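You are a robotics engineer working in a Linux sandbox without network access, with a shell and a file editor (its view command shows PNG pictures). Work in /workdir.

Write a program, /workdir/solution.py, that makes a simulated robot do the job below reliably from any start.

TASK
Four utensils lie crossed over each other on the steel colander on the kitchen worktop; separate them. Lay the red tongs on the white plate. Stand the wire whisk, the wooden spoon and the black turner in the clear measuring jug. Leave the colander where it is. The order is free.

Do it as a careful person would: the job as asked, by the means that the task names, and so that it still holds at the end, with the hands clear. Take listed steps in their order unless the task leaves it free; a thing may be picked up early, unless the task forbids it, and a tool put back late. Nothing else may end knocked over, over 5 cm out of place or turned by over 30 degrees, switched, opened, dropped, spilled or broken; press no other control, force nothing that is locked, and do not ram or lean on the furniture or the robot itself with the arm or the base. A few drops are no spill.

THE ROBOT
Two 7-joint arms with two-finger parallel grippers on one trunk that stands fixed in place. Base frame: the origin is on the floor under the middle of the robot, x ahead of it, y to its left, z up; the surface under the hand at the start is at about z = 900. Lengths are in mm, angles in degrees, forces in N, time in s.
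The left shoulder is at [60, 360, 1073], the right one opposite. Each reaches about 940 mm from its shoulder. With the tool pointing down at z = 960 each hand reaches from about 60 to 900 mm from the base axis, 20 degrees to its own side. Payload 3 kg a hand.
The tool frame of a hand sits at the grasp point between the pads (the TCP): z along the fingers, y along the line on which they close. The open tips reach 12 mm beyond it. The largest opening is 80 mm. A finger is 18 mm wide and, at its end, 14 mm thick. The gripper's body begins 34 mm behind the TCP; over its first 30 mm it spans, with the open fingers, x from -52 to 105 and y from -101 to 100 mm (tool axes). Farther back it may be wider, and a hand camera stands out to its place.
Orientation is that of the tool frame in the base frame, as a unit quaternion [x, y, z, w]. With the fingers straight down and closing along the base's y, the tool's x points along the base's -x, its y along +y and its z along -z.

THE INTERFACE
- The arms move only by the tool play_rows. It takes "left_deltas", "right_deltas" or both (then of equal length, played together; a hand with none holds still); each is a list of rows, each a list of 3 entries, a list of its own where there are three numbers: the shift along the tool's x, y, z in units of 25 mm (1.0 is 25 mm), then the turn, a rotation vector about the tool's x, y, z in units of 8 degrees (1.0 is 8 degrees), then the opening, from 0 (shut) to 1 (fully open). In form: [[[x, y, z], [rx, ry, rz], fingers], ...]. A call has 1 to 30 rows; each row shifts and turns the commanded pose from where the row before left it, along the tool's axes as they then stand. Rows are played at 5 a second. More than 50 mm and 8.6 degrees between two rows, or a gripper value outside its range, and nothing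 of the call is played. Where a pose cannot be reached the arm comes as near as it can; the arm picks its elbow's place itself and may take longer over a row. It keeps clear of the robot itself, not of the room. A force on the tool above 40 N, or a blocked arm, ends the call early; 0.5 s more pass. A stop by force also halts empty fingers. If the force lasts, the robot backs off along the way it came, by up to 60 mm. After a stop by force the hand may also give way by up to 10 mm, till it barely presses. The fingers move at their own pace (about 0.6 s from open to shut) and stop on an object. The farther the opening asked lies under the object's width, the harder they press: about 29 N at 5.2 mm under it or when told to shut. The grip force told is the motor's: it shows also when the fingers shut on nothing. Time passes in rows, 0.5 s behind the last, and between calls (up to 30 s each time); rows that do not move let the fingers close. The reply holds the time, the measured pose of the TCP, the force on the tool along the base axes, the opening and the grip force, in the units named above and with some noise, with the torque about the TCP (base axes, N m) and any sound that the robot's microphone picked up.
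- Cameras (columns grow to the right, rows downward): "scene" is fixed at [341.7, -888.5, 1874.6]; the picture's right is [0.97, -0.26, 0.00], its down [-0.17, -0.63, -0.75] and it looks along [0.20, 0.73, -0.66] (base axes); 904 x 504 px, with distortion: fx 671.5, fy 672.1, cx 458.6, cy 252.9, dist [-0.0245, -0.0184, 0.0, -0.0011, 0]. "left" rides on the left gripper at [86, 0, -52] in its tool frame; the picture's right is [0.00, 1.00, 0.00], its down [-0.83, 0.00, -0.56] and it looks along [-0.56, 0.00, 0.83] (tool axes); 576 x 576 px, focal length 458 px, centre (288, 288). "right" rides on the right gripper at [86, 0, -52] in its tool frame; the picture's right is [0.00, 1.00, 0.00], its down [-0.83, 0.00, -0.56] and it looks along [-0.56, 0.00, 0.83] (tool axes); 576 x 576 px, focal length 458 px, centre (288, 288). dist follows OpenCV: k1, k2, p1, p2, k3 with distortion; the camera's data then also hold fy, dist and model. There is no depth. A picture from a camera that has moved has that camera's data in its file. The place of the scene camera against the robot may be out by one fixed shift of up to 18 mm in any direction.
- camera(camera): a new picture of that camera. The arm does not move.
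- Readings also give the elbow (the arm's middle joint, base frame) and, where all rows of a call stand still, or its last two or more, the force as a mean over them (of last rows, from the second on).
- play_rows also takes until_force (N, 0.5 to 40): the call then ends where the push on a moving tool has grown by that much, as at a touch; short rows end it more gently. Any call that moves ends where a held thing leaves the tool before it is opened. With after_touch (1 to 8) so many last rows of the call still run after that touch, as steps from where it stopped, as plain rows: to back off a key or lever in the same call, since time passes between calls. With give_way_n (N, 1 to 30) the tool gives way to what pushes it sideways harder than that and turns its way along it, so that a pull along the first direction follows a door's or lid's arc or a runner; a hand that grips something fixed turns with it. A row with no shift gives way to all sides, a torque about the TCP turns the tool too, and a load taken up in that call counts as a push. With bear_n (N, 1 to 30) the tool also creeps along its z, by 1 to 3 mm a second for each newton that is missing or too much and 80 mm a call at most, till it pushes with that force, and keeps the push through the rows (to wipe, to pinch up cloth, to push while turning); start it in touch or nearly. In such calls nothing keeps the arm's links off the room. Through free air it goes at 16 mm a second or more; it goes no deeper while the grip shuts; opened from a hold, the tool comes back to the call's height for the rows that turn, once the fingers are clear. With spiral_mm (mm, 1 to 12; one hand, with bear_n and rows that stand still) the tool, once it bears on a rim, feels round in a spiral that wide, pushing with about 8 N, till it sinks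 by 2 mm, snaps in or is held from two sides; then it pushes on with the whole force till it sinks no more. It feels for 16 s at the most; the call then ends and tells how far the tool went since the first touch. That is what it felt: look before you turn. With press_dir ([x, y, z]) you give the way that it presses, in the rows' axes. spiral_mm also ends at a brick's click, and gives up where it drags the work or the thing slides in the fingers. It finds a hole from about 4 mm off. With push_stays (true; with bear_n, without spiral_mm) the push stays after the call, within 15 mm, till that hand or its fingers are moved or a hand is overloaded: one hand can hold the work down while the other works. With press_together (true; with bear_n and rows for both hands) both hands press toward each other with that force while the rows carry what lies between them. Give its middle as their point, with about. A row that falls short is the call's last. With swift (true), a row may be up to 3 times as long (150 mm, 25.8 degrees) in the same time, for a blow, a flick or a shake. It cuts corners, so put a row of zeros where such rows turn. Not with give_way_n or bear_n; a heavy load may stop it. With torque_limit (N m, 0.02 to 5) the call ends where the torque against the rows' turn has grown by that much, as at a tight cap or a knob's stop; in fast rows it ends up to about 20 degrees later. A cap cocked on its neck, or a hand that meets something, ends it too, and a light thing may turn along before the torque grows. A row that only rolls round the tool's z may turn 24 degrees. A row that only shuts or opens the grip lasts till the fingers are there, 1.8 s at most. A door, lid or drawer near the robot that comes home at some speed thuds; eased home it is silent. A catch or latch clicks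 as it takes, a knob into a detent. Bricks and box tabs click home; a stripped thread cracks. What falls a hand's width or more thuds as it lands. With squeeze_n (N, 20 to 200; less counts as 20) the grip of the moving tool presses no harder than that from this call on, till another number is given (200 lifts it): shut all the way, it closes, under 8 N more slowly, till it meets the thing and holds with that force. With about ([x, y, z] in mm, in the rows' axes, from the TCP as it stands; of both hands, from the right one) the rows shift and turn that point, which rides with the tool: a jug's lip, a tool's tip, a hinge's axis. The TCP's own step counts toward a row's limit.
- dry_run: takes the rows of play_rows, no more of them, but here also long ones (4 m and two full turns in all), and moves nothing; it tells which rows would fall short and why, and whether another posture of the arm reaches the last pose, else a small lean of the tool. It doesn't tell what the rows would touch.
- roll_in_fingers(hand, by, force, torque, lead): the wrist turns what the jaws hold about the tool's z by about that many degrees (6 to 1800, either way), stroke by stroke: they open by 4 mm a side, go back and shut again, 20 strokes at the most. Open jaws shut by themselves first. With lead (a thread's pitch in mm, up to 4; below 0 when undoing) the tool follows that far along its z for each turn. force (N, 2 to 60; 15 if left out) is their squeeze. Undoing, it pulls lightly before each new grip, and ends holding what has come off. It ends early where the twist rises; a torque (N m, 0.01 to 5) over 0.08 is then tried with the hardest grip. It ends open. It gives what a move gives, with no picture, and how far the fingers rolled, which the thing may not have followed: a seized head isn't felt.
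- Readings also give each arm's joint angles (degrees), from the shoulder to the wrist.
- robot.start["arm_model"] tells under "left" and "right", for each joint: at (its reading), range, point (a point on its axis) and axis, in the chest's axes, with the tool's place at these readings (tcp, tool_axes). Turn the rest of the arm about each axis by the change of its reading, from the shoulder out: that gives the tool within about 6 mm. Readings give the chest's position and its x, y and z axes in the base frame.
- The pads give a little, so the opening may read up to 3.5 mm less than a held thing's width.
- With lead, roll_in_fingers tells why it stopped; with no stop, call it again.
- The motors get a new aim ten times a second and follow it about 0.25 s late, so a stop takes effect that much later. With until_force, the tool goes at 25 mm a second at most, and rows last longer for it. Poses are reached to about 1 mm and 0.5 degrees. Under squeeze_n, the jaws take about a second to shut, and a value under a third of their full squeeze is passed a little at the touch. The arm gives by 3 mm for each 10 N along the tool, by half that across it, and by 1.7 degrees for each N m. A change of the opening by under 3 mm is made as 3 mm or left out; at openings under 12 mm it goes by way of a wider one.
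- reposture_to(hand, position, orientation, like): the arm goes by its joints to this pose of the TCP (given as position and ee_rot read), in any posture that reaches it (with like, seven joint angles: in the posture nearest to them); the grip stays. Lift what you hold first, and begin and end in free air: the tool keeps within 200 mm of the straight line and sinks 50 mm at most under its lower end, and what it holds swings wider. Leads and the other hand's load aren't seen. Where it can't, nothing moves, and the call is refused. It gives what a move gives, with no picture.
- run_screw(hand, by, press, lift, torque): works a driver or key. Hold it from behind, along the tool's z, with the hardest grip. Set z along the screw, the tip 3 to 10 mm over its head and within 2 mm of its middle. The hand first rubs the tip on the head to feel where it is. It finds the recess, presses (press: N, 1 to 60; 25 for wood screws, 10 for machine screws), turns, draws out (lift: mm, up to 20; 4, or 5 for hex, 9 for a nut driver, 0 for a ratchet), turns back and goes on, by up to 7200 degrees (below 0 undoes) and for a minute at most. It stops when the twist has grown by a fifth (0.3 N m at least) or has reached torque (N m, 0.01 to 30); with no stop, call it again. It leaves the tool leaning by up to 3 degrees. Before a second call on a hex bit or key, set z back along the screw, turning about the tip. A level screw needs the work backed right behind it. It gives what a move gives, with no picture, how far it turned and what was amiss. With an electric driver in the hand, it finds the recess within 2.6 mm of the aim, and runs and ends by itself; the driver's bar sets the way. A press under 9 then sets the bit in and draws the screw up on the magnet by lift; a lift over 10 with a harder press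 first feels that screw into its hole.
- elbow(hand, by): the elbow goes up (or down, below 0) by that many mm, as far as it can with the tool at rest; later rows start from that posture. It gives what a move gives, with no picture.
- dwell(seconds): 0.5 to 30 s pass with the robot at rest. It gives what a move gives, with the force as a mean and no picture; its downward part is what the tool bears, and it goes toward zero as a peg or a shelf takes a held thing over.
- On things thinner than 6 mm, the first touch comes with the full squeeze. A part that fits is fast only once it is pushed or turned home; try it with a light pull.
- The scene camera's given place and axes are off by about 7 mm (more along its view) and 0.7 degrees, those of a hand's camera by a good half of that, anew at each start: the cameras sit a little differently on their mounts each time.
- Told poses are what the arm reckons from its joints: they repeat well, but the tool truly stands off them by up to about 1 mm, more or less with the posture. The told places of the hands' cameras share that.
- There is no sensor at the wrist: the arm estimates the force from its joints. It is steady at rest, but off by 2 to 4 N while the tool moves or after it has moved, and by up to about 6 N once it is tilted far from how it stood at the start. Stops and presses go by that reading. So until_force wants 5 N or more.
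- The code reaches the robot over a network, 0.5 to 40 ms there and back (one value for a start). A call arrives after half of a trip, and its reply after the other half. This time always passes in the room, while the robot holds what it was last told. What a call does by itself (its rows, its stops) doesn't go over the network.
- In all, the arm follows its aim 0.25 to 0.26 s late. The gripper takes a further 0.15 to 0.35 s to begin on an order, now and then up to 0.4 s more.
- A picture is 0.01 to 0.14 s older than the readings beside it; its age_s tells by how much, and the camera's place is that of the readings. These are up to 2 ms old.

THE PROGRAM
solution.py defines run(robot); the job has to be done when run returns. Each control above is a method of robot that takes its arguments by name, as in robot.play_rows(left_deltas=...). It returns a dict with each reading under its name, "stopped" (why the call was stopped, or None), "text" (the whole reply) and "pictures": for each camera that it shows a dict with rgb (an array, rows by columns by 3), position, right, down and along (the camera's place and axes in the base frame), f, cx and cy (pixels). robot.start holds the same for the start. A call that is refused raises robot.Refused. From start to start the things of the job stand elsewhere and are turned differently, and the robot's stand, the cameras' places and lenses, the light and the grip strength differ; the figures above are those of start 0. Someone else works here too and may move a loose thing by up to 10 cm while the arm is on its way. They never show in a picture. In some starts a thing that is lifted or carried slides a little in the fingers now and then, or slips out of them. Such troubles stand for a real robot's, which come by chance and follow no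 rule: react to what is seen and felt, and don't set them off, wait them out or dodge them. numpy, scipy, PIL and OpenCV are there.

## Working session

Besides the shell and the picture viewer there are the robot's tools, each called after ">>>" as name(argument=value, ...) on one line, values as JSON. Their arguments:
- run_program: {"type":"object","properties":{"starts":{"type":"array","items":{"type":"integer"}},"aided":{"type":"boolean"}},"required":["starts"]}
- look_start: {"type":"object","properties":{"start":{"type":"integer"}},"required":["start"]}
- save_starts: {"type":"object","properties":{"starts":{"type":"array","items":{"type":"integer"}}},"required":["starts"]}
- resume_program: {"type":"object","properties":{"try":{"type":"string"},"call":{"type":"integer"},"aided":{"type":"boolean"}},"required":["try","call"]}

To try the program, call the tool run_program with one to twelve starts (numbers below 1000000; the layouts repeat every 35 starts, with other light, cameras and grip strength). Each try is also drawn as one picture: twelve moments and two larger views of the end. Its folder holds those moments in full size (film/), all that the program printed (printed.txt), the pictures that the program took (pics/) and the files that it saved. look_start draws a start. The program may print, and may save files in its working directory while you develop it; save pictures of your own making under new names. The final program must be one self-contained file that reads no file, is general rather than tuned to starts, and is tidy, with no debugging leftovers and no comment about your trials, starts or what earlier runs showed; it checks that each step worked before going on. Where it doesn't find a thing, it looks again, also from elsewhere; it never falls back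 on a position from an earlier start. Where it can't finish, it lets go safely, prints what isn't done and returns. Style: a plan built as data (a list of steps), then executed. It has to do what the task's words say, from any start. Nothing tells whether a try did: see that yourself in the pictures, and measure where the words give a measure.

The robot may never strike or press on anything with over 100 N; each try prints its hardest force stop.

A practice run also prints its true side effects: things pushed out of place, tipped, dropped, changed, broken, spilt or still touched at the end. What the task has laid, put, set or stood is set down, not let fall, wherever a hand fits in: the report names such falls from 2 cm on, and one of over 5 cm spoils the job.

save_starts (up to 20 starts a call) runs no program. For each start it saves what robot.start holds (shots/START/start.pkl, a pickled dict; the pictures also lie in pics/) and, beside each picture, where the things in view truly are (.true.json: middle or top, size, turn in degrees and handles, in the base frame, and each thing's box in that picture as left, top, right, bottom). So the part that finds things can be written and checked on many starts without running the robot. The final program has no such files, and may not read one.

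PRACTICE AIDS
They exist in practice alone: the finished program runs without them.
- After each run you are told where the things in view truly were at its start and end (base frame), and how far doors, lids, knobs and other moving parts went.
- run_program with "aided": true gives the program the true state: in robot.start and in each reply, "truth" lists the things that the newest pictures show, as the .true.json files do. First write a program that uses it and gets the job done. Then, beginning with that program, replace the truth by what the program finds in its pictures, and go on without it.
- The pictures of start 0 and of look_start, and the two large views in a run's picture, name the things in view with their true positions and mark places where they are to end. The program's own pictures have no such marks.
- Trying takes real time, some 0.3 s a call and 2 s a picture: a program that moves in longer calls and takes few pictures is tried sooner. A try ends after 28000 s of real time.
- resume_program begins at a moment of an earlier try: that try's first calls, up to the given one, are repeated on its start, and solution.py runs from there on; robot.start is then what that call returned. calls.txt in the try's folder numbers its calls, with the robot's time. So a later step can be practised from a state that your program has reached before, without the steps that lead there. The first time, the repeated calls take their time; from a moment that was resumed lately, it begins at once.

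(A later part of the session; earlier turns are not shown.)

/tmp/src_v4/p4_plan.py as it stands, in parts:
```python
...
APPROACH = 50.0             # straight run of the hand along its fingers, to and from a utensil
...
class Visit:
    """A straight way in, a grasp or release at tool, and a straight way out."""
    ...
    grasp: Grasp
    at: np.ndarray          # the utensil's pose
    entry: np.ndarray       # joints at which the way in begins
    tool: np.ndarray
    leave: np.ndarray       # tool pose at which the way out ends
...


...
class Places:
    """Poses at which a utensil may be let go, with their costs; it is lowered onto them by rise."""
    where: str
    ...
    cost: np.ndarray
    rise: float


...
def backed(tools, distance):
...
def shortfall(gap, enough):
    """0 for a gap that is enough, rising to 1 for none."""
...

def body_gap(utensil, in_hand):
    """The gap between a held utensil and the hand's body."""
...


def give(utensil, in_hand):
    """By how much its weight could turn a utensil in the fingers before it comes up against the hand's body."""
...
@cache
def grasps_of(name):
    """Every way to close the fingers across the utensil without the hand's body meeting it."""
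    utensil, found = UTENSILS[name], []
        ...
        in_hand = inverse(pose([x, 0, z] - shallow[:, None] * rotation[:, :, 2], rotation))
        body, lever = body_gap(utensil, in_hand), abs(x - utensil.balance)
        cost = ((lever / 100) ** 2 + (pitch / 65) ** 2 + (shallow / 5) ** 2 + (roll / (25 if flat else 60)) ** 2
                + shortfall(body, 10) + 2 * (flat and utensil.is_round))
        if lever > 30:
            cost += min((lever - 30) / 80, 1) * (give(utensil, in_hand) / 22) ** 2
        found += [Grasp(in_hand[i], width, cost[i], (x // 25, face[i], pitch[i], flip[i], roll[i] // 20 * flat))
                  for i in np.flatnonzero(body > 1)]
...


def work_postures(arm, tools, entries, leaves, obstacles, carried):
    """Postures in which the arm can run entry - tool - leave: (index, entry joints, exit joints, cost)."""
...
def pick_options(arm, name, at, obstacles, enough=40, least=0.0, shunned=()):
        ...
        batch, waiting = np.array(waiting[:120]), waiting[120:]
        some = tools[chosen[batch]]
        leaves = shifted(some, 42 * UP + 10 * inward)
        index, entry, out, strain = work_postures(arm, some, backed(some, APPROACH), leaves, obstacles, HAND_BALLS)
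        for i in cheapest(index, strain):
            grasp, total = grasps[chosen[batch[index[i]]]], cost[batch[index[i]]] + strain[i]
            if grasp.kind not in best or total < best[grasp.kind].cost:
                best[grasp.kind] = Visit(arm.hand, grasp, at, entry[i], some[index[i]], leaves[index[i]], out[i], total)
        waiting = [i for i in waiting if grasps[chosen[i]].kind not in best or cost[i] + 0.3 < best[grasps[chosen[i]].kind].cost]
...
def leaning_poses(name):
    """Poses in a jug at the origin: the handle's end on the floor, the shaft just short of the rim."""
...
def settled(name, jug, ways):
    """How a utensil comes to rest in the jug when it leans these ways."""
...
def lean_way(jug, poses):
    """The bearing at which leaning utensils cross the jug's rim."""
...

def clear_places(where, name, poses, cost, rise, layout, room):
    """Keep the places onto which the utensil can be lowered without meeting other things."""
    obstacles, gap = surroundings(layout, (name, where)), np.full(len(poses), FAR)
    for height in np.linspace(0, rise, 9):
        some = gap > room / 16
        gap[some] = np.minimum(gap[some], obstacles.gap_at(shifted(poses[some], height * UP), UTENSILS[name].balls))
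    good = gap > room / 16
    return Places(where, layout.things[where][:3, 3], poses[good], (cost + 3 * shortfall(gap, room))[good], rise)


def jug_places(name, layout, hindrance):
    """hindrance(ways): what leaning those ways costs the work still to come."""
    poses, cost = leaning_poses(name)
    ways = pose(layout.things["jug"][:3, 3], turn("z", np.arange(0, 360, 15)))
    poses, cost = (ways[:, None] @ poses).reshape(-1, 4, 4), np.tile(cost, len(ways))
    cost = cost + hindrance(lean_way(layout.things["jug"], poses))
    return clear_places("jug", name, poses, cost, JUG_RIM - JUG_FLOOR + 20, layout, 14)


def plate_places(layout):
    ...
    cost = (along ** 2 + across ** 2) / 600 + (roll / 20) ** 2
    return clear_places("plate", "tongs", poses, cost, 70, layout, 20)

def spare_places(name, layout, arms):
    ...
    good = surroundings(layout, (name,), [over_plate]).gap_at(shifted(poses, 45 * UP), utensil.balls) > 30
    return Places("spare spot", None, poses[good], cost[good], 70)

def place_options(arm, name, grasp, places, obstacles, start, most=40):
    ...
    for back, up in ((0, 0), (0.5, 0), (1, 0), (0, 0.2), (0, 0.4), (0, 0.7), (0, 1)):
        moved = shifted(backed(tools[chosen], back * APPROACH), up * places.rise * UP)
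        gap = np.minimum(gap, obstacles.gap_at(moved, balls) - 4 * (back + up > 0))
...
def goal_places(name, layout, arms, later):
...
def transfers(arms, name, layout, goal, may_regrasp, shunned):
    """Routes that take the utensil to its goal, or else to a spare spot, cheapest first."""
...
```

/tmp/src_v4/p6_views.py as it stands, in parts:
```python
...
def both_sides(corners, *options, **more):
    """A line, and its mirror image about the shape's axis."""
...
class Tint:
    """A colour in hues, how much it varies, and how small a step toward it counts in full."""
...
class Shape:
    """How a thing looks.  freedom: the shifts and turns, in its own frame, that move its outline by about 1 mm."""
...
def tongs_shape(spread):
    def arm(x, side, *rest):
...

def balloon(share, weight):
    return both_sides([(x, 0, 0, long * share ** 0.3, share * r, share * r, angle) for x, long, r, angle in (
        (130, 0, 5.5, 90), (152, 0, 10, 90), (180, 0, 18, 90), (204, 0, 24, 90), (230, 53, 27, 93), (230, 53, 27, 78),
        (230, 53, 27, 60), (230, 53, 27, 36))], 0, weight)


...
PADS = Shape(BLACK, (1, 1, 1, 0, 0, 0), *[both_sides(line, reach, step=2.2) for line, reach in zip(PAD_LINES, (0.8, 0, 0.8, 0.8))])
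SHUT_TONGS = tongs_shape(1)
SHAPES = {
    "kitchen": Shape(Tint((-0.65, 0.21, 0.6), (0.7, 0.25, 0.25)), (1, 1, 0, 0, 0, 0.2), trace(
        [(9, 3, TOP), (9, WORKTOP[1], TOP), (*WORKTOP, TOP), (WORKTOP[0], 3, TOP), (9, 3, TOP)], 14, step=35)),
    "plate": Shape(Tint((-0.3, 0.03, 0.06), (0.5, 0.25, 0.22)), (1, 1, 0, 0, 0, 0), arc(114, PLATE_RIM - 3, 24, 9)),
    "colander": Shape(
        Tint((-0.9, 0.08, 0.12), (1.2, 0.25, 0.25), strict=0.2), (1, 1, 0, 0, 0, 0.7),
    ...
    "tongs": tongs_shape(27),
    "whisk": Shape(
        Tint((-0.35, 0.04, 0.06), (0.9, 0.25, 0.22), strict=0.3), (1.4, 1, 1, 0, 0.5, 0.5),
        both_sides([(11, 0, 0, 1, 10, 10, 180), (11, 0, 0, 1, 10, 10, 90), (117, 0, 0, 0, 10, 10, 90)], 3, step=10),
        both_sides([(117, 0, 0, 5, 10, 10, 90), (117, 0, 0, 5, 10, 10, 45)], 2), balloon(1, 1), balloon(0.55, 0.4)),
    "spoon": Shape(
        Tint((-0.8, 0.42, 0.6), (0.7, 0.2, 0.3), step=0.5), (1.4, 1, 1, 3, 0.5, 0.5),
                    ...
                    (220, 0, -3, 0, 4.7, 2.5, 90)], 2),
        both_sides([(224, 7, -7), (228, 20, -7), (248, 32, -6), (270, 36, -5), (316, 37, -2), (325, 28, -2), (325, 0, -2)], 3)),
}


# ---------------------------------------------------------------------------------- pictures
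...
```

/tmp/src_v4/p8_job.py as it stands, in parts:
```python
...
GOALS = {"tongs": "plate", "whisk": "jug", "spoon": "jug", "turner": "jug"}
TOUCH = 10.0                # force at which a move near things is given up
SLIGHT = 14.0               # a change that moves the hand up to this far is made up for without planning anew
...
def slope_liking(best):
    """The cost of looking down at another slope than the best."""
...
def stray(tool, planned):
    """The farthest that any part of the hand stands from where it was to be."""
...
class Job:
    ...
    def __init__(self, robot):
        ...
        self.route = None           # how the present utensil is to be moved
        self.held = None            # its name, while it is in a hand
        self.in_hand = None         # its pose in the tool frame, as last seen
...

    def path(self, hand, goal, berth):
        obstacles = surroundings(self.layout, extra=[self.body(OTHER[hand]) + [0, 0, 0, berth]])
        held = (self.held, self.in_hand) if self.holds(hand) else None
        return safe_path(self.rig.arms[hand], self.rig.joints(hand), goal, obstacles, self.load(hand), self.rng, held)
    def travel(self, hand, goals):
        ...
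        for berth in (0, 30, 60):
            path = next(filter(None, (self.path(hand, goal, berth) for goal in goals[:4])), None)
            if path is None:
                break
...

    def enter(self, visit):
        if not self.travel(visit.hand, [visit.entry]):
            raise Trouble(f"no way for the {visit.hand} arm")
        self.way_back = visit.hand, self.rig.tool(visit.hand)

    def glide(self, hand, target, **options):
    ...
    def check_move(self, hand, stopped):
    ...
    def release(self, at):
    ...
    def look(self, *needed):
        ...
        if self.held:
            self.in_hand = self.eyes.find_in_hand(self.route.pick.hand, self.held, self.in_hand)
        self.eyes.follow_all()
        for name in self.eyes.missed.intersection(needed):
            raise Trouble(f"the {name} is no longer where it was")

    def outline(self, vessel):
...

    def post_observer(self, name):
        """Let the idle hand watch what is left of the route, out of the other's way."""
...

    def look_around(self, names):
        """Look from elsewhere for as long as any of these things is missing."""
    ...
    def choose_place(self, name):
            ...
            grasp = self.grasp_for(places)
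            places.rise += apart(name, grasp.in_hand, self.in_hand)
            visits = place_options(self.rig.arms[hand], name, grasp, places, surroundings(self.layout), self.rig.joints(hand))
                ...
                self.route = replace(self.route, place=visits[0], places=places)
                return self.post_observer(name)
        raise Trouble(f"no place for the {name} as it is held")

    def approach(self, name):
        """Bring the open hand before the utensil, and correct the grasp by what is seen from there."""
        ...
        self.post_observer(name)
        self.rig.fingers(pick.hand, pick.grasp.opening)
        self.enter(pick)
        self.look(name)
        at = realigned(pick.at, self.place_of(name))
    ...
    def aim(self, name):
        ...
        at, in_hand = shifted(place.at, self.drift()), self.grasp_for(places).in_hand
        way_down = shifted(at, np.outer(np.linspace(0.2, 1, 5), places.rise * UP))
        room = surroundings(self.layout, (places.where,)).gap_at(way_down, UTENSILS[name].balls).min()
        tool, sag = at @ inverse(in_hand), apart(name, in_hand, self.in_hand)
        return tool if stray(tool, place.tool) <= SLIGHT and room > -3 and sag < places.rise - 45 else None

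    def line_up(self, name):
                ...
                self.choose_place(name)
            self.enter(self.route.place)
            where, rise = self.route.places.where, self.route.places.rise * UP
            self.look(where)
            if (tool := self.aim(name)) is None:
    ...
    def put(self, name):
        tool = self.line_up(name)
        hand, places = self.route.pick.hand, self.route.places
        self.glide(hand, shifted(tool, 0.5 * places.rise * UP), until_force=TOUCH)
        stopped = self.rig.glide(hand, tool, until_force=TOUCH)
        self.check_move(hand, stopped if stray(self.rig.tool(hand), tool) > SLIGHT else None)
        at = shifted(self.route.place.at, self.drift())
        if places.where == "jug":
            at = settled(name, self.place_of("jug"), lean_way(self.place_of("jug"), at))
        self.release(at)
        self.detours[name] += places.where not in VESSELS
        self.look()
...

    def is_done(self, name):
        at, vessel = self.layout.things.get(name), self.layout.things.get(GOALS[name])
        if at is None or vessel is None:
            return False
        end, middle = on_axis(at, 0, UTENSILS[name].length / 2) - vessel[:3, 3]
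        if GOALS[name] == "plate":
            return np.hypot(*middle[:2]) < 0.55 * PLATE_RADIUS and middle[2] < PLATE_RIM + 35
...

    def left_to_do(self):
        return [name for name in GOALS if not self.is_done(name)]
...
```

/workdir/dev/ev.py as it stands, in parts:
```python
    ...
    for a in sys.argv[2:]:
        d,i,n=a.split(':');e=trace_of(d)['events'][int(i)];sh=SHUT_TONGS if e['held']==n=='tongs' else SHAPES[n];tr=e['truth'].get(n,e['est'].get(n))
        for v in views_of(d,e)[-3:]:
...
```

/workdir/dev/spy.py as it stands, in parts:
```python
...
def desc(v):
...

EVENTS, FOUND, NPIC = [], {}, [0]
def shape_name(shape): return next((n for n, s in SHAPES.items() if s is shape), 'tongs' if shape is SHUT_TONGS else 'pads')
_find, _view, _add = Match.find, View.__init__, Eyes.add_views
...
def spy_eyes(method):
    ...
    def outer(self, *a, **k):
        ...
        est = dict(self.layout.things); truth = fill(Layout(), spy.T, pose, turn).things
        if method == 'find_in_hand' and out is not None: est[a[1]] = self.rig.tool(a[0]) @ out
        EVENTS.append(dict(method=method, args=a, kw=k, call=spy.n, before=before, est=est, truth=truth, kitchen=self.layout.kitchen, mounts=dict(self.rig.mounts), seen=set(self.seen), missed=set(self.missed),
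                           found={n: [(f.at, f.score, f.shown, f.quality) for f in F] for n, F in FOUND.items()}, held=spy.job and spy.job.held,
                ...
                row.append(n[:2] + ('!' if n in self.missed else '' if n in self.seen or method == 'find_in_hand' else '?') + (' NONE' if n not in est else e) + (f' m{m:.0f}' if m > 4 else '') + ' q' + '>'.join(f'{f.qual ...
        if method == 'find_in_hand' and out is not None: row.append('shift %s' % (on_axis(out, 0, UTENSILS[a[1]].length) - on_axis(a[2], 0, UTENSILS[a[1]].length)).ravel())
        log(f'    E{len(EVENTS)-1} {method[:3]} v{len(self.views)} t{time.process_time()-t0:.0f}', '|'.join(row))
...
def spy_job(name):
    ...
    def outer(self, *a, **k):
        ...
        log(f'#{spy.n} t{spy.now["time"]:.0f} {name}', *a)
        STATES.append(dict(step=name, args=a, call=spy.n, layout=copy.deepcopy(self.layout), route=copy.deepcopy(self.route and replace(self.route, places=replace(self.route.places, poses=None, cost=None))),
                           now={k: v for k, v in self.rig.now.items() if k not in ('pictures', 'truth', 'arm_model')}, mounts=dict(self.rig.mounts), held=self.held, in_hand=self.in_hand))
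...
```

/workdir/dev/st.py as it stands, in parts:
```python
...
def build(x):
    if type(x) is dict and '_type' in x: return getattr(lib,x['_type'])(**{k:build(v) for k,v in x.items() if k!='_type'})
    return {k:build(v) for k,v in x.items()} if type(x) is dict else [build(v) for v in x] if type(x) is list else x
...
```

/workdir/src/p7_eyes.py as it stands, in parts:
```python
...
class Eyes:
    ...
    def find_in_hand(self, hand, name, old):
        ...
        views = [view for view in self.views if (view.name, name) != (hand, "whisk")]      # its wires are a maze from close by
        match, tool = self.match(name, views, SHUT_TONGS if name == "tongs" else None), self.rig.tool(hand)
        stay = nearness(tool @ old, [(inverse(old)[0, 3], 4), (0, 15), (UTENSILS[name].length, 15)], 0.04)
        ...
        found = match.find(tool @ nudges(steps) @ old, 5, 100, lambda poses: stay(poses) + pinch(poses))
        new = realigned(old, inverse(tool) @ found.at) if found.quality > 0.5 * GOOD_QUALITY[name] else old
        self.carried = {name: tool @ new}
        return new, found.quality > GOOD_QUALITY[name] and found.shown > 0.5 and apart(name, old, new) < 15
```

```bash
cd /workdir && export OMP_NUM_THREADS=1 OPENBLAS_NUM_THREADS=1 && python3 - <<'E'
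import sys,re;sys.path.insert(0,'dev')
from sub import sub
sub('src/p6_views.py',
("""def balloon(share, weight):
    return both_sides([(x, 0, 0, long * share ** 0.3, share * r, share * r, angle) for x, long, r, angle in (
        (130, 0, 5.5, 90), (152, 0, 10, 90), (180, 0, 18, 90), (204, 0, 24, 90), (230, 53, 27, 93), (230, 53, 27, 78),
        (230, 53, 27, 60), (230, 53, 27, 36))], 0, weight)
""",'''def whisk_shape(tinted):
    """The handle mirrors what is round it, so its colour is worth heeding only to tell it from other things."""
    def balloon(share, weight):
        return both_sides([(x, 0, 0, long * share ** 0.3, share * r, share * r, angle) for x, long, r, angle in (
            (130, 0, 5.5, 90), (152, 0, 10, 90), (180, 0, 18, 90), (204, 0, 24, 90), (230, 53, 27, 93), (230, 53, 27, 78),
            (230, 53, 27, 60), (230, 53, 27, 36))], 0, weight)

    return Shape(
        Tint((-0.35, 0.04, 0.06), (0.9, 0.25, 0.22), strict=0.3), (1.4, 1, 1, 0, 0.5, 0.5),
        both_sides([(11, 0, 0, 1, 10, 10, 180), (11, 0, 0, 1, 10, 10, 90), (117, 0, 0, 0, 10, 10, 90)], 3 * tinted, step=10),
        both_sides([(117, 0, 0, 5, 10, 10, 90), (117, 0, 0, 5, 10, 10, 45)], 2 * tinted), balloon(1, 1), balloon(0.55, 0.4))
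'''),
("SHUT_TONGS = tongs_shape(1)\n",""),
("""    "whisk": Shape(
        Tint((-0.35, 0.04, 0.06), (0.9, 0.25, 0.22), strict=0.3), (1.4, 1, 1, 0, 0.5, 0.5),
        both_sides([(11, 0, 0, 1, 10, 10, 180), (11, 0, 0, 1, 10, 10, 90), (117, 0, 0, 0, 10, 10, 90)], 3, step=10),
        both_sides([(117, 0, 0, 5, 10, 10, 90), (117, 0, 0, 5, 10, 10, 45)], 2), balloon(1, 1), balloon(0.55, 0.4)),
""","""    "whisk": whisk_shape(tinted=True),
"""),
("""(325, 0, -2)], 3)),
}
""","""(325, 0, -2)], 3)),
}
HELD_SHAPES = {**SHAPES, "tongs": tongs_shape(1), "whisk": whisk_shape(tinted=False)}
"""))
sub('src/p7_eyes.py',
("""SHUT_TONGS if name == "tongs" else None""","HELD_SHAPES[name]"),
("found.quality > 0.5 * GOOD_QUALITY[name] else old","found.quality > 0.85 * GOOD_QUALITY[name] else old"),
("return new, found.quality > GOOD_QUALITY[name] and","return new, found.quality > 1.25 * GOOD_QUALITY[name] and"))
s=open('src/p4_plan.py').read()
a=s.index("def body_gap(");b=s.index("@cache\ndef grasps_of")
open('src/p4_plan.py','w').write(s[:a]+s[b:])
sub('src/p4_plan.py',
("""        body, lever = body_gap(utensil, in_hand), abs(x - utensil.balance)
        cost = ((lever / 100) ** 2 + (pitch / 65) ** 2 + (shallow / 5) ** 2 + (roll / (25 if flat else 60)) ** 2
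                + shortfall(body, 10) + 2 * (flat and utensil.is_round))
        if lever > 30:
            cost += min((lever - 30) / 80, 1) * (give(utensil, in_hand) / 22) ** 2
""","""        body = (ball_gap(apply(in_hand, utensil.balls[:, :3]), HAND_BALLS) - utensil.balls[:, 3]).min(-1)
        cost = (((x - utensil.balance) / 90) ** 2 + (pitch / 65) ** 2 + (shallow / 5) ** 2 + (roll / (25 if flat else 60)) ** 2
                + shortfall(body, 10) + 2 * (flat and utensil.is_round))
"""),
("""    at: np.ndarray          # the utensil's pose
    entry""","""    at: np.ndarray          # the utensil's pose
    rise: np.ndarray        # the shift from there to where it is clear of things
    entry"""),
('''    """Poses at which a utensil may be let go, with their costs; it is lowered onto them by rise."""''',
 '''    """Poses at which a utensil may be let go, their costs, and the shifts from which it is lowered onto them."""'''),
("    rise: float\n","    rises: np.ndarray\n"),
("Visit(arm.hand, grasp, at, entry[i], some[index[i]], leaves[index[i]], out[i], total)",
 "Visit(arm.hand, grasp, at, 100 * UP, entry[i], some[index[i]], leaves[index[i]], out[i], total)"),
('''def clear_places(where, name, poses, cost, rise, layout, room):
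    """Keep the places onto which the utensil can be lowered without meeting other things."""
    obstacles, gap = surroundings(layout, (name, where)), np.full(len(poses), FAR)
    for height in np.linspace(0, rise, 9):
        some = gap > room / 16
        gap[some] = np.minimum(gap[some], obstacles.gap_at(shifted(poses[some], height * UP), UTENSILS[name].balls))
    good = gap > room / 16
    return Places(where, layout.things[where][:3, 3], poses[good], (cost + 3 * shortfall(gap, room))[good], rise)
''','''def clear_places(where, name, poses, ways, layout, room):
    """Keep the places onto which the utensil can be lowered without meeting other things, by the best of the ways.

    ways: for each way down, its rises and its costs.
    """
    obstacles, costs = surroundings(layout, (name, where)), []
    for rises, cost in ways:
        gap = np.full(len(poses), FAR)
        for share in np.linspace(0, 1, 9):
            some = gap > room / 16
            gap[some] = np.minimum(gap[some], obstacles.gap_at(shifted(poses, share * rises)[some], UTENSILS[name].balls))
        costs.append(np.where(gap > room / 16, cost + 3 * shortfall(gap, room), np.inf))
    cost, rises = np.min(costs, 0), np.choose(np.argmin(costs, 0)[:, None], [rises for rises, _ in ways])
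    good = np.isfinite(cost)
    return Places(where, layout.things[where][:3, 3], poses[good], cost[good], rises[good])
'''),
("""    poses, cost = leaning_poses(name)
    ways = pose(layout.things["jug"][:3, 3], turn("z", np.arange(0, 360, 15)))
    poses, cost = (ways[:, None] @ poses).reshape(-1, 4, 4), np.tile(cost, len(ways))
    cost = cost + hindrance(lean_way(layout.things["jug"], poses))
    return clear_places("jug", name, poses, cost, JUG_RIM - JUG_FLOOR + 20, layout, 14)
""","""    jug, (poses, cost) = layout.things["jug"], leaning_poses(name)
    bearings = pose(jug[:3, 3], turn("z", np.arange(0, 360, 15)))
    poses, cost = (bearings[:, None] @ poses).reshape(-1, 4, 4), np.tile(cost, len(bearings))
    cost = cost + hindrance(lean_way(jug, poses))
    foot, lean = (poses[:, :3, 3] - jug[:3, 3]) * [1, 1, 0], unit(poses[:, :3, 0] * [1, 1, 0])
    inward = np.maximum(-dot(foot, lean), 0)[:, None] * lean        # brings the foot through the mouth well clear of the rim
    ways = [((JUG_RIM - JUG_FLOOR + 20) * UP + share * inward,
             cost + 2 * shortfall(JUG_MOUTH - 10 - np.linalg.norm(foot + 0.85 * share * inward, axis=1), 30))
            for share in (0.25, 0.75)]
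    return clear_places("jug", name, poses, ways, layout, 14)
"""),
("""clear_places("plate", "tongs", poses, cost, 70, layout, 20)""","""clear_places("plate", "tongs", poses, [(70 * UP, cost)], layout, 20)"""),
("poses[good], cost[good], 70)","poses[good], cost[good], np.tile(70 * UP, (good.sum(), 1)))"),
("up * places.rise * UP)","up * places.rises[chosen])"),
("""        some = tools[chosen[batch]]
        leaves = backed(some, APPROACH)
        index, entry, out, strain = work_postures(arm, some, shifted(some, places.rise * UP), leaves, obstacles, load)
        total = cost[batch][index] + strain + joint_distance(entry, start) / 80
        visits += [Visit(arm.hand, grasp, places.poses[chosen[batch[index[i]]]], entry[i], some[index[i]], leaves[index[i]],
                         out[i], total[i]) for i in cheapest(index, total)]
""","""        some, poses, rises = (each[chosen[batch]] for each in (tools, places.poses, places.rises))
        leaves = backed(some, APPROACH)
        index, entry, out, strain = work_postures(arm, some, shifted(some, rises), leaves, obstacles, load)
        total = cost[batch][index] + strain + joint_distance(entry, start) / 80
        visits += [Visit(arm.hand, grasp, poses[k], rises[k], entry[i], some[k], leaves[k], out[i], total[i])
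                   for i in cheapest(index, total) for k in [index[i]]]
"""))
s=open('src/p8_job.py').read()
a=s.index("    def post_observer(");b=s.index("    def look_around(")
s=s[:a]+'''    def post_observer(self, name, way=(), elsewhere=False):
        """Let the idle hand watch the present visit from the side, clear of it and of the other arm's postures way."""
        visit, idle, length = self.visit, OTHER[self.visit.hand], UTENSILS[name].length
        raised = self.rig.tool(visit.hand) @ self.in_hand if elsewhere else shifted(visit.at, visit.rise)
        points = np.concatenate([on_axis(visit.at, 0, 70, 140), on_axis(raised, 0, 40, 80, 140, length)])
        keep_out = [self.rig.body(visit.hand, joints) for joints in (visit.entry, visit.exit, *way)]
        keep_out.append(placed(UTENSILS[name].balls, raised) * [1, 1, 1, 0] + [0, 0, 0, 25])
        present = unit(points.mean(0) - self.rig.camera(idle)[:3, 3])

        def liking(sights):
            return (slope_liking(48)(sights) + 3 * shortfall(np.abs(sights @ visit.tool[:3, 1]), 0.7)
                    + 12 * elsewhere * shortfall(angle_between(sights, present), 55))

        self.watch(idle, points, liking, keep_out)
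        body = self.rig.body(idle, spare=0)
        if (ball_gap(body[:, :3], np.concatenate(keep_out)) < body[:, 3]).any():
            raise Trouble(f"the {idle} arm cannot make way")

'''+s[b:]
open('src/p8_job.py','w').write(s)
sub('src/p8_job.py',
("""        self.held = None            # its name""","""        self.visit = None           # the part of that route which is under way
        self.held = None            # the utensil's name"""),
("""    def path(self, hand, goal, berth):
        obstacles = surroundings(self.layout, extra=[self.body(OTHER[hand]) + [0, 0, 0, berth]])
""","""    def path(self, hand, goal, others=()):
        obstacles = surroundings(self.layout, extra=others)
"""),
("""            path = next(filter(None, (self.path(hand, goal, berth) for goal in goals[:4])), None)
""","""            others = [self.body(OTHER[hand]) + [0, 0, 0, berth]]
            path = next(filter(None, (self.path(hand, goal, others) for goal in goals[:4])), None)
"""),
("""    def enter(self, visit):
        if not self.travel(visit.hand, [visit.entry]):
            raise Trouble(f"no way for the {visit.hand} arm")
        self.way_back = visit.hand, self.rig.tool(visit.hand)
""",'''    def enter(self, name, visit):
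        """Post the idle hand and go to where the visit begins.  If that hand bars the way, it stands aside meanwhile."""
        hand, self.visit = visit.hand, visit
        self.post_observer(name)
        if not self.travel(hand, [visit.entry]):
            path = self.path(hand, visit.entry)
            if path is None:
                raise Trouble(f"no way for the {hand} arm")
            self.post_observer(name, np.concatenate([joint_line(a, b)[::15] for a, b in zip(path, path[1:])]))
            self.check_move(hand, self.rig.swing(hand, path, 25))
            self.post_observer(name)
        self.way_back = hand, self.rig.tool(hand)
'''),
("""            self.in_hand = self.eyes.find_in_hand(self.route.pick.hand, self.held, self.in_hand)
        self.eyes.follow_all()
        for name in self.eyes.missed.intersection(needed):
            raise Trouble(f"the {name} is no longer where it was")
""",'''            self.see_in_hand()
        self.eyes.follow_all()
        for name in self.eyes.missed.intersection(needed):
            raise Trouble(f"the {name} is no longer where it was")

    def see_in_hand(self):
        """Find how the held utensil lies in the fingers, from two sides if one leaves a doubt."""
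        hand, old = self.route.pick.hand, self.in_hand
        self.in_hand, sure = self.eyes.find_in_hand(hand, self.held, old)
        if not sure:
            self.post_observer(self.held, [self.rig.joints(hand)], elsewhere=True)
            self.eyes.add_views([OTHER[hand]])
            self.in_hand, _ = self.eyes.find_in_hand(hand, self.held, old)
'''),
("places.rise += apart(name, grasp.in_hand, self.in_hand)","places.rises += apart(name, grasp.in_hand, self.in_hand) * UP"),
("""                return self.post_observer(name)
""","""                return
"""),
("""        self.post_observer(name)
        self.rig.fingers(pick.hand, pick.grasp.opening)
        self.enter(pick)
""","""        self.rig.fingers(pick.hand, pick.grasp.opening)
        self.enter(name, pick)
"""),
("np.outer(np.linspace(0.2, 1, 5), places.rise * UP)","np.outer(np.linspace(0.2, 1, 5), place.rise)"),
("sag < places.rise - 45","sag < place.rise[2] - 45"),
("""            self.enter(self.route.place)
            where, rise = self.route.places.where, self.route.places.rise * UP
""","""            self.enter(name, self.route.place)
            where, rise = self.route.places.where, self.route.place.rise
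"""),
("""        tool = self.line_up(name)
        hand, places = self.route.pick.hand, self.route.places
        self.glide(hand, shifted(tool, 0.5 * places.rise * UP), until_force=TOUCH)
        stopped = self.rig.glide(hand, tool, until_force=TOUCH)
        self.check_move(hand, stopped if stray(self.rig.tool(hand), tool) > SLIGHT else None)
        at = shifted(self.route.place.at, self.drift())
        if places.where == "jug":
            at = settled(name, self.place_of("jug"), lean_way(self.place_of("jug"), at))
        self.release(at)
""",'''        """Set the held utensil down; in the jug it is let go only once it is seen to reach down into it."""
        tool = self.line_up(name)
        hand, places = self.route.pick.hand, self.route.places
        self.glide(hand, shifted(tool, 0.5 * self.route.place.rise), until_force=TOUCH)
        stopped = self.rig.glide(hand, tool, until_force=TOUCH)
        self.check_move(hand, stopped if stray(self.rig.tool(hand), tool) > SLIGHT else None)
        at = shifted(self.route.place.at, self.drift())
        if places.where == "jug":
            self.look()
            at = self.rig.tool(hand) @ self.in_hand
            if not self.is_at_goal(name, at):
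                raise Trouble(f"the {name} did not go down into the jug")
            at = settled(name, self.place_of("jug"), lean_way(self.place_of("jug"), at))
        self.release(at)
'''),
("""    def is_done(self, name):
        at, vessel = self.layout.things.get(name), self.layout.things.get(GOALS[name])
        if at is None or vessel is None:
            return False
        end, middle = on_axis(at, 0, UTENSILS[name].length / 2) - vessel[:3, 3]
""","""    def is_at_goal(self, name, at):
        end, middle = on_axis(at, 0, UTENSILS[name].length / 2) - self.place_of(GOALS[name])[:3, 3]
"""),
("""    def left_to_do(self):""","""    def is_done(self, name):
        things = self.layout.things
        return name in things and GOALS[name] in things and self.is_at_goal(name, things[name])

    def left_to_do(self):"""))
sub('dev/spy.py',
("'tongs' if shape is SHUT_TONGS else 'pads'","next((n for n, s in HELD_SHAPES.items() if s is shape), 'pads')"),
("        if method == 'find_in_hand' and out is not None: est[a[1]] = self.rig.tool(a[0]) @ out\n","        if method == 'find_in_hand': est[a[1]] = self.rig.tool(a[0]) @ out[0]\n"),
("if method == 'find_in_hand' and out is not None: row.append('shift %s' % (on_axis(out, 0,","if method == 'find_in_hand': row.append('shift%s%s' % ('' if out[1] else ' UNSURE', ' h%.0f ' % np.linalg.norm(on_axis(est[a[1]], MARK[a[1]]) - on_axis(truth.get(a[1], pose()), MARK[a[1]] + 4 * (a[1] == 'whisk')))) + '%s' % (on_axis(out[0], 0,"),
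("EVENTS, FOUND, NPIC","MARK = {'whisk': 61, 'spoon': 90, 'turner': 58, 'tongs': 129}\nEVENTS, FOUND, NPIC"),
("poses=None, cost=None","poses=None, cost=None, rises=None"))
sub('dev/ev.py',("SHUT_TONGS if e['held']==n=='tongs' else SHAPES[n]","HELD_SHAPES[n] if e['held']==n else SHAPES[n]"))
sub('dev/st.py',("    if type(x) is dict and '_type' in x: return","    if type(x) is dict and x.get('_type')=='Visit': x.setdefault('rise',100*UP)\n    if type(x) is dict and x.get('_type')=='Places' and 'rise' in x: x['rises']=x.pop('rise')\n    if type(x) is dict and '_type' in x: return"))
E
python3 build.py dev/spy.py; cat /tmp/tug1.py | head -20; cat > dev/feas.py <<'E'
# feas.py starts... : offline routes for whole layouts from the truth
import sys,time;sys.path.insert(0,'/workdir/dev')
from st import *
from truth import things,true_kitchen,fill
def lay(s): return fill(Layout(true_kitchen(s,pose,turn)),things(s),pose,turn)
if __name__=='__main__':
  for s in map(int,sys.argv[1:]):
    L=lay(s);arms={h:Arm(h,shot(s)) for h in HANDS};row=[];t=time.time();left=['tongs','whisk','spoon','turner']
    if len(L.things)<7: print(s,'incomplete',list(L.things));continue
    for n in list(left):
        left.remove(n);R=transfers(arms,n,L,goal_places(n,L,arms,left),True,())
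        if not R: row.append(n[:2]+' NONE');del L.things[n];continue
        r=R[0];row.append(f"{n[:2]} {desc(r.pick)}>{r.places.where[:2]}{r.place.cost:.1f}"+(f"/{np.hypot(*r.place.rise[:2]):.0f}" if r.places.where=='jug' else ''))
        if r.places.where=='jug': L.things[n]=settled(n,L.things['jug'],lean_way(L.things['jug'],r.place.at))
        else: del L.things[n]
    print(s,*row,f'{time.time()-t:.0f}s',sep=' | ',flush=True)
E
(timeout 570 python3 dev/feas.py $(seq 0 2 34) > /tmp/o1.txt 2>&1 &  timeout 570 python3 dev/feas.py $(seq 1 2 34) > /tmp/o2.txt 2>&1; wait); cat /tmp/o1.txt /tmp/o2.txt | sort -n
```

```text
import sys,time;sys.path.insert(0,'/workdir/dev')
from st import *
import truth as TR
def lay(s): return TR.fill(Layout(TR.true_kitchen(s,pose,turn)),TR.things(s),pose,turn)
if __name__=='__main__':
  for s in (29,30):
    L=lay(s);arms={h:Arm(h,shot(s)) for h in HANDS};del L.things['tongs'];W=L.things['whisk']
    print(s,'whisk',on_axis(W,0,293))
    for n in ('spoon','turner'):
        b=placed(UTENSILS['whisk'].balls,W);g=ball_gap(b[:,:3],placed(UTENSILS[n].balls,L.things[n]))-b[:,3]
        o=placed(UTENSILS[n].balls,L.things[n]);g2=ball_gap(o[:,:3],b)-o[:,3]
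        ax=on_axis(L.things[n],*np.arange(0,UTENSILS[n].length));r=np.hypot(*(ax-L.things['colander'][:3,3]).T[:2]);ins=np.flatnonzero(r<117)
        print('  on',n,'whisk x',UTENSILS['whisk'].balls[g.argmin(),0],'at',UTENSILS[n].balls[g2.argmin(),0],'rim crossings',ins[0],ins[-1])
    for name,pulls in (('both',(1,1)),('spoon',(1,0)),('turner',(0,1))):
        row=[]
        for d in (0,10,20,30,40,60):
            M=Layout(L.kitchen,dict(L.things))
            sh=[-d*k*L.things[n][:3,0] for n,k in zip(('spoon','turner'),pulls)]
            for n,v in zip(('spoon','turner'),sh): M.things[n]=shifted(L.things[n],v)
            a,b=on_axis(W,190,95)+sh;x=unit(a-b);M.things['whisk']=realigned(W,pose(a-190*x,np.column_stack([x,x,x])))
0 | to r165p30r-10:1.1>pl1.3 | wh l190p0r-20:0.8>ju2.1/29 | sp l201p-20r-10:0.3>ju4.1/13 | tu l201p-10r20:1.5>ju3.5/13 | 20s
1 | to r165p-10r0:0.2>pl0.6 | wh r250p0r30:4.0>ju2.1/28 | sp r201p10r10:1.7>ju5.4/14 | tu r151p10r0:0.0>sp2.6 | 23s
2 | to r185p-30r0:0.8>pl0.5 | wh r251p-20r0:2.4>ju2.0/29 | sp r181p0r20:0.1>ju5.7/13 | tu r181p-10r40:3.2>ju4.7/6 | 12s
3 | to r165p-30r0:0.5>pl1.4 | wh r251p-30r50:3.5>ju2.2/29 | sp r181p10r20:1.1>ju8.1/14 | tu r151p20r10:0.3>sp2.3 | 16s
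4 | to NONE | wh l240p0r-20:2.0>ju2.0/28 | sp l191p-30r10:0.4>ju3.8/14 | tu r191p-20r-10:0.6>ju4.2/12 | 17s
5 | to r165p-20r0:0.2>pl0.5 | wh r240p-10r10:2.2>ju1.9/28 | sp r201p0r10:0.3>ju3.3/14 | tu r181p0r20:1.3>ju3.7/12 | 17s
6 | to r174p20r-30:5.2>sp1.7 | wh r240p0r-20:2.0>ju2.0/29 | sp r201p-20r0:0.3>ju4.2/13 | tu r201p-40r10:0.9>ju3.5/9 | 16s
7 | to r165p-10r0:0.2>pl0.6 | wh r250p0r30:2.6>ju2.0/28 | sp r201p0r20:1.3>ju3.5/14 | tu l181p10r0:0.2>ju3.9/12 | 22s
8 | to l75p20r0:0.5>pl1.5 | wh r251p-30r50:3.3>ju1.9/28 | sp r201p10r20:1.0>ju5.6/13 | tu r181p10r10:0.6>ju6.3/12 | 17s
9 | to l95p10r0:0.3>pl0.9 | wh r230p0r20:1.8>ju2.3/26 | sp r201p10r0:1.4>ju5.6/13 | tu r201p10r10:1.1>ju6.4/13 | 20s
10 | to r165p-10r0:0.2>pl1.1 | wh r251p-30r50:3.3>ju1.9/28 | sp r201p10r20:0.8>ju5.6/13 | tu r181p10r10:0.6>ju6.3/12 | 17s
11 | to l165p-10r0:0.2>pl0.5 | wh r250p0r40:2.7>ju2.3/29 | sp r201p10r20:0.5>ju5.4/14 | tu l181p10r0:0.2>ju5.7/12 | 24s
12 | to r75p30r-20:1.7>pl2.3 | wh l250p-10r-20:2.4>ju2.3/29 | sp r201p-20r-10:1.5>ju3.7/24 | tu r191p-30r0:0.7>ju3.8/13 | 17s
13 | to r165p-30r0:0.4>pl2.3 | wh r251p-30r50:3.3>ju1.9/28 | sp r201p10r20:0.8>ju5.6/13 | tu r181p10r10:0.6>ju6.3/12 | 17s
14 | to r155p10r0:0.1>pl0.4 | wh r249p20r20:3.2>ju1.9/29 | sp r181p-10r20:0.9>ju3.9/11 | tu r181p10r0:0.2>ju5.4/12 | 24s
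15 | to r165p-10r0:0.2>pl0.6 | wh r251p-20r40:5.7>ju1.9/28 | sp r201p10r20:0.7>ju5.4/14 | tu r181p10r10:0.6>ju4.7/12 | 16s
16 | to r165p-10r0:0.2>pl0.6 | wh r251p-30r40:4.1>ju2.0/28 | sp r201p10r20:0.7>ju5.6/10 | tu r181p10r10:0.6>ju4.5/12 | 16s
17 | to r165p-10r0:0.2>pl0.6 | wh r249p20r20:3.2>ju2.0/29 | sp r182p-10r30:1.7>ju3.3/14 | tu r181p10r0:0.2>ju4.6/12 | 21s
18 | to l95p-30r0:0.5>pl0.8 | wh l240p-10r-20:2.2>ju2.1/29 | sp l201p-30r0:0.5>ju2.8/24 | tu l201p-20r20:1.1>ju4.2/14 | 15s
19 | to l65p10r10:0.7>pl4.2 | wh r251p-30r50:3.3>ju1.9/28 | sp r181p0r30:1.0>ju4.9/11 | tu r181p10r0:0.3>ju5.8/12 | 18s
20 | to r155p20r0:0.2>pl0.8 | wh r249p20r30:3.0>ju2.3/28 | sp r201p0r10:2.4>ju4.4/24 | tu r181p10r0:0.2>ju5.7/12 | 19s
21 | to l165p-30r0:0.4>pl0.8 | wh l251p-30r10:2.6>ju2.0/28 | sp r181p0r20:0.8>ju4.2/14 | tu l181p10r20:1.3>ju5.1/12 | 15s
22 | to l185p-30r0:0.7>pl0.8 | wh r240p-10r-40:2.6>ju2.0/28 | sp r181p0r20:0.5>ju5.6/14 | tu r202p-10r40:7.7>ju4.1/14 | 12s
23 | to r165p-10r0:0.2>pl0.7 | wh r251p-30r50:3.3>ju2.0/29 | sp r201p0r20:1.4>ju3.5/14 | tu r181p10r0:0.2>ju4.8/12 | 21s
24 | to r165p-20r0:0.3>pl0.3 | wh r240p-10r0:2.0>ju1.9/29 | sp r181p-10r10:0.3>ju3.8/10 | tu r181p-40r0:0.5>ju3.9/14 | 18s
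25 | to r75p30r-20:1.7>pl1.9 | wh l251p-20r-30:2.7>ju1.9/29 | sp r201p-30r0:0.6>ju4.5/24 | tu r181p-30r-10:0.5>ju4.5/13 | 13s
26 | to r155p10r0:0.1>pl0.4 | wh r249p20r20:3.2>ju2.0/29 | sp r182p-10r30:1.6>ju3.6/10 | tu r181p10r0:0.2>ju5.4/10 | 23s
27 | to r75p30r0:0.8>pl0.9 | wh l28p0r-30:1.6>sp5.0 | sp NONE | tu l201p-30r-10:0.7>ju1.6/30 | 14s
28 | to r165p-30r10:0.6>pl1.1 | wh r230p10r30:2.2>ju2.0/29 | sp r171p20r20:0.2>sp2.6 | tu r181p10r40:3.3>ju5.1/7 | 16s
29 | to r165p-30r10:1.1>pl1.3 | wh NONE | sp r161p30r0:0.2>sp2.1 | tu r151p30r0:0.2>sp2.0 | 15s
30 | to r165p-30r10:0.6>pl1.0 | wh NONE | sp r181p30r0:0.2>sp2.5 | tu r151p20r0:0.3>sp2.0 | 18s
31 | to r155p20r0:0.2>pl0.6 | wh r249p20r20:3.2>ju2.0/29 | sp r182p-10r30:1.7>ju3.3/14 | tu r181p10r0:0.2>ju4.6/12 | 26s
32 | to r165p-10r0:0.2>pl0.6 | wh r250p0r30:3.3>ju2.1/28 | sp r181p0r20:0.5>ju4.0/14 | tu r201p10r10:0.9>ju5.5/10 | 24s
33 | to l95p-30r10:0.7>pl0.9 | wh r230p10r30:2.1>ju2.1/28 | sp r181p-10r20:0.9>ju3.7/13 | tu l181p10r-20:1.3>ju4.1/13 | 21s
34 | to r95p10r0:0.2>pl0.5 | wh r28p20r-30:1.7>sp4.2 | sp NONE | tu r201p0r-20:1.0>ju1.5/28 | 19s
```

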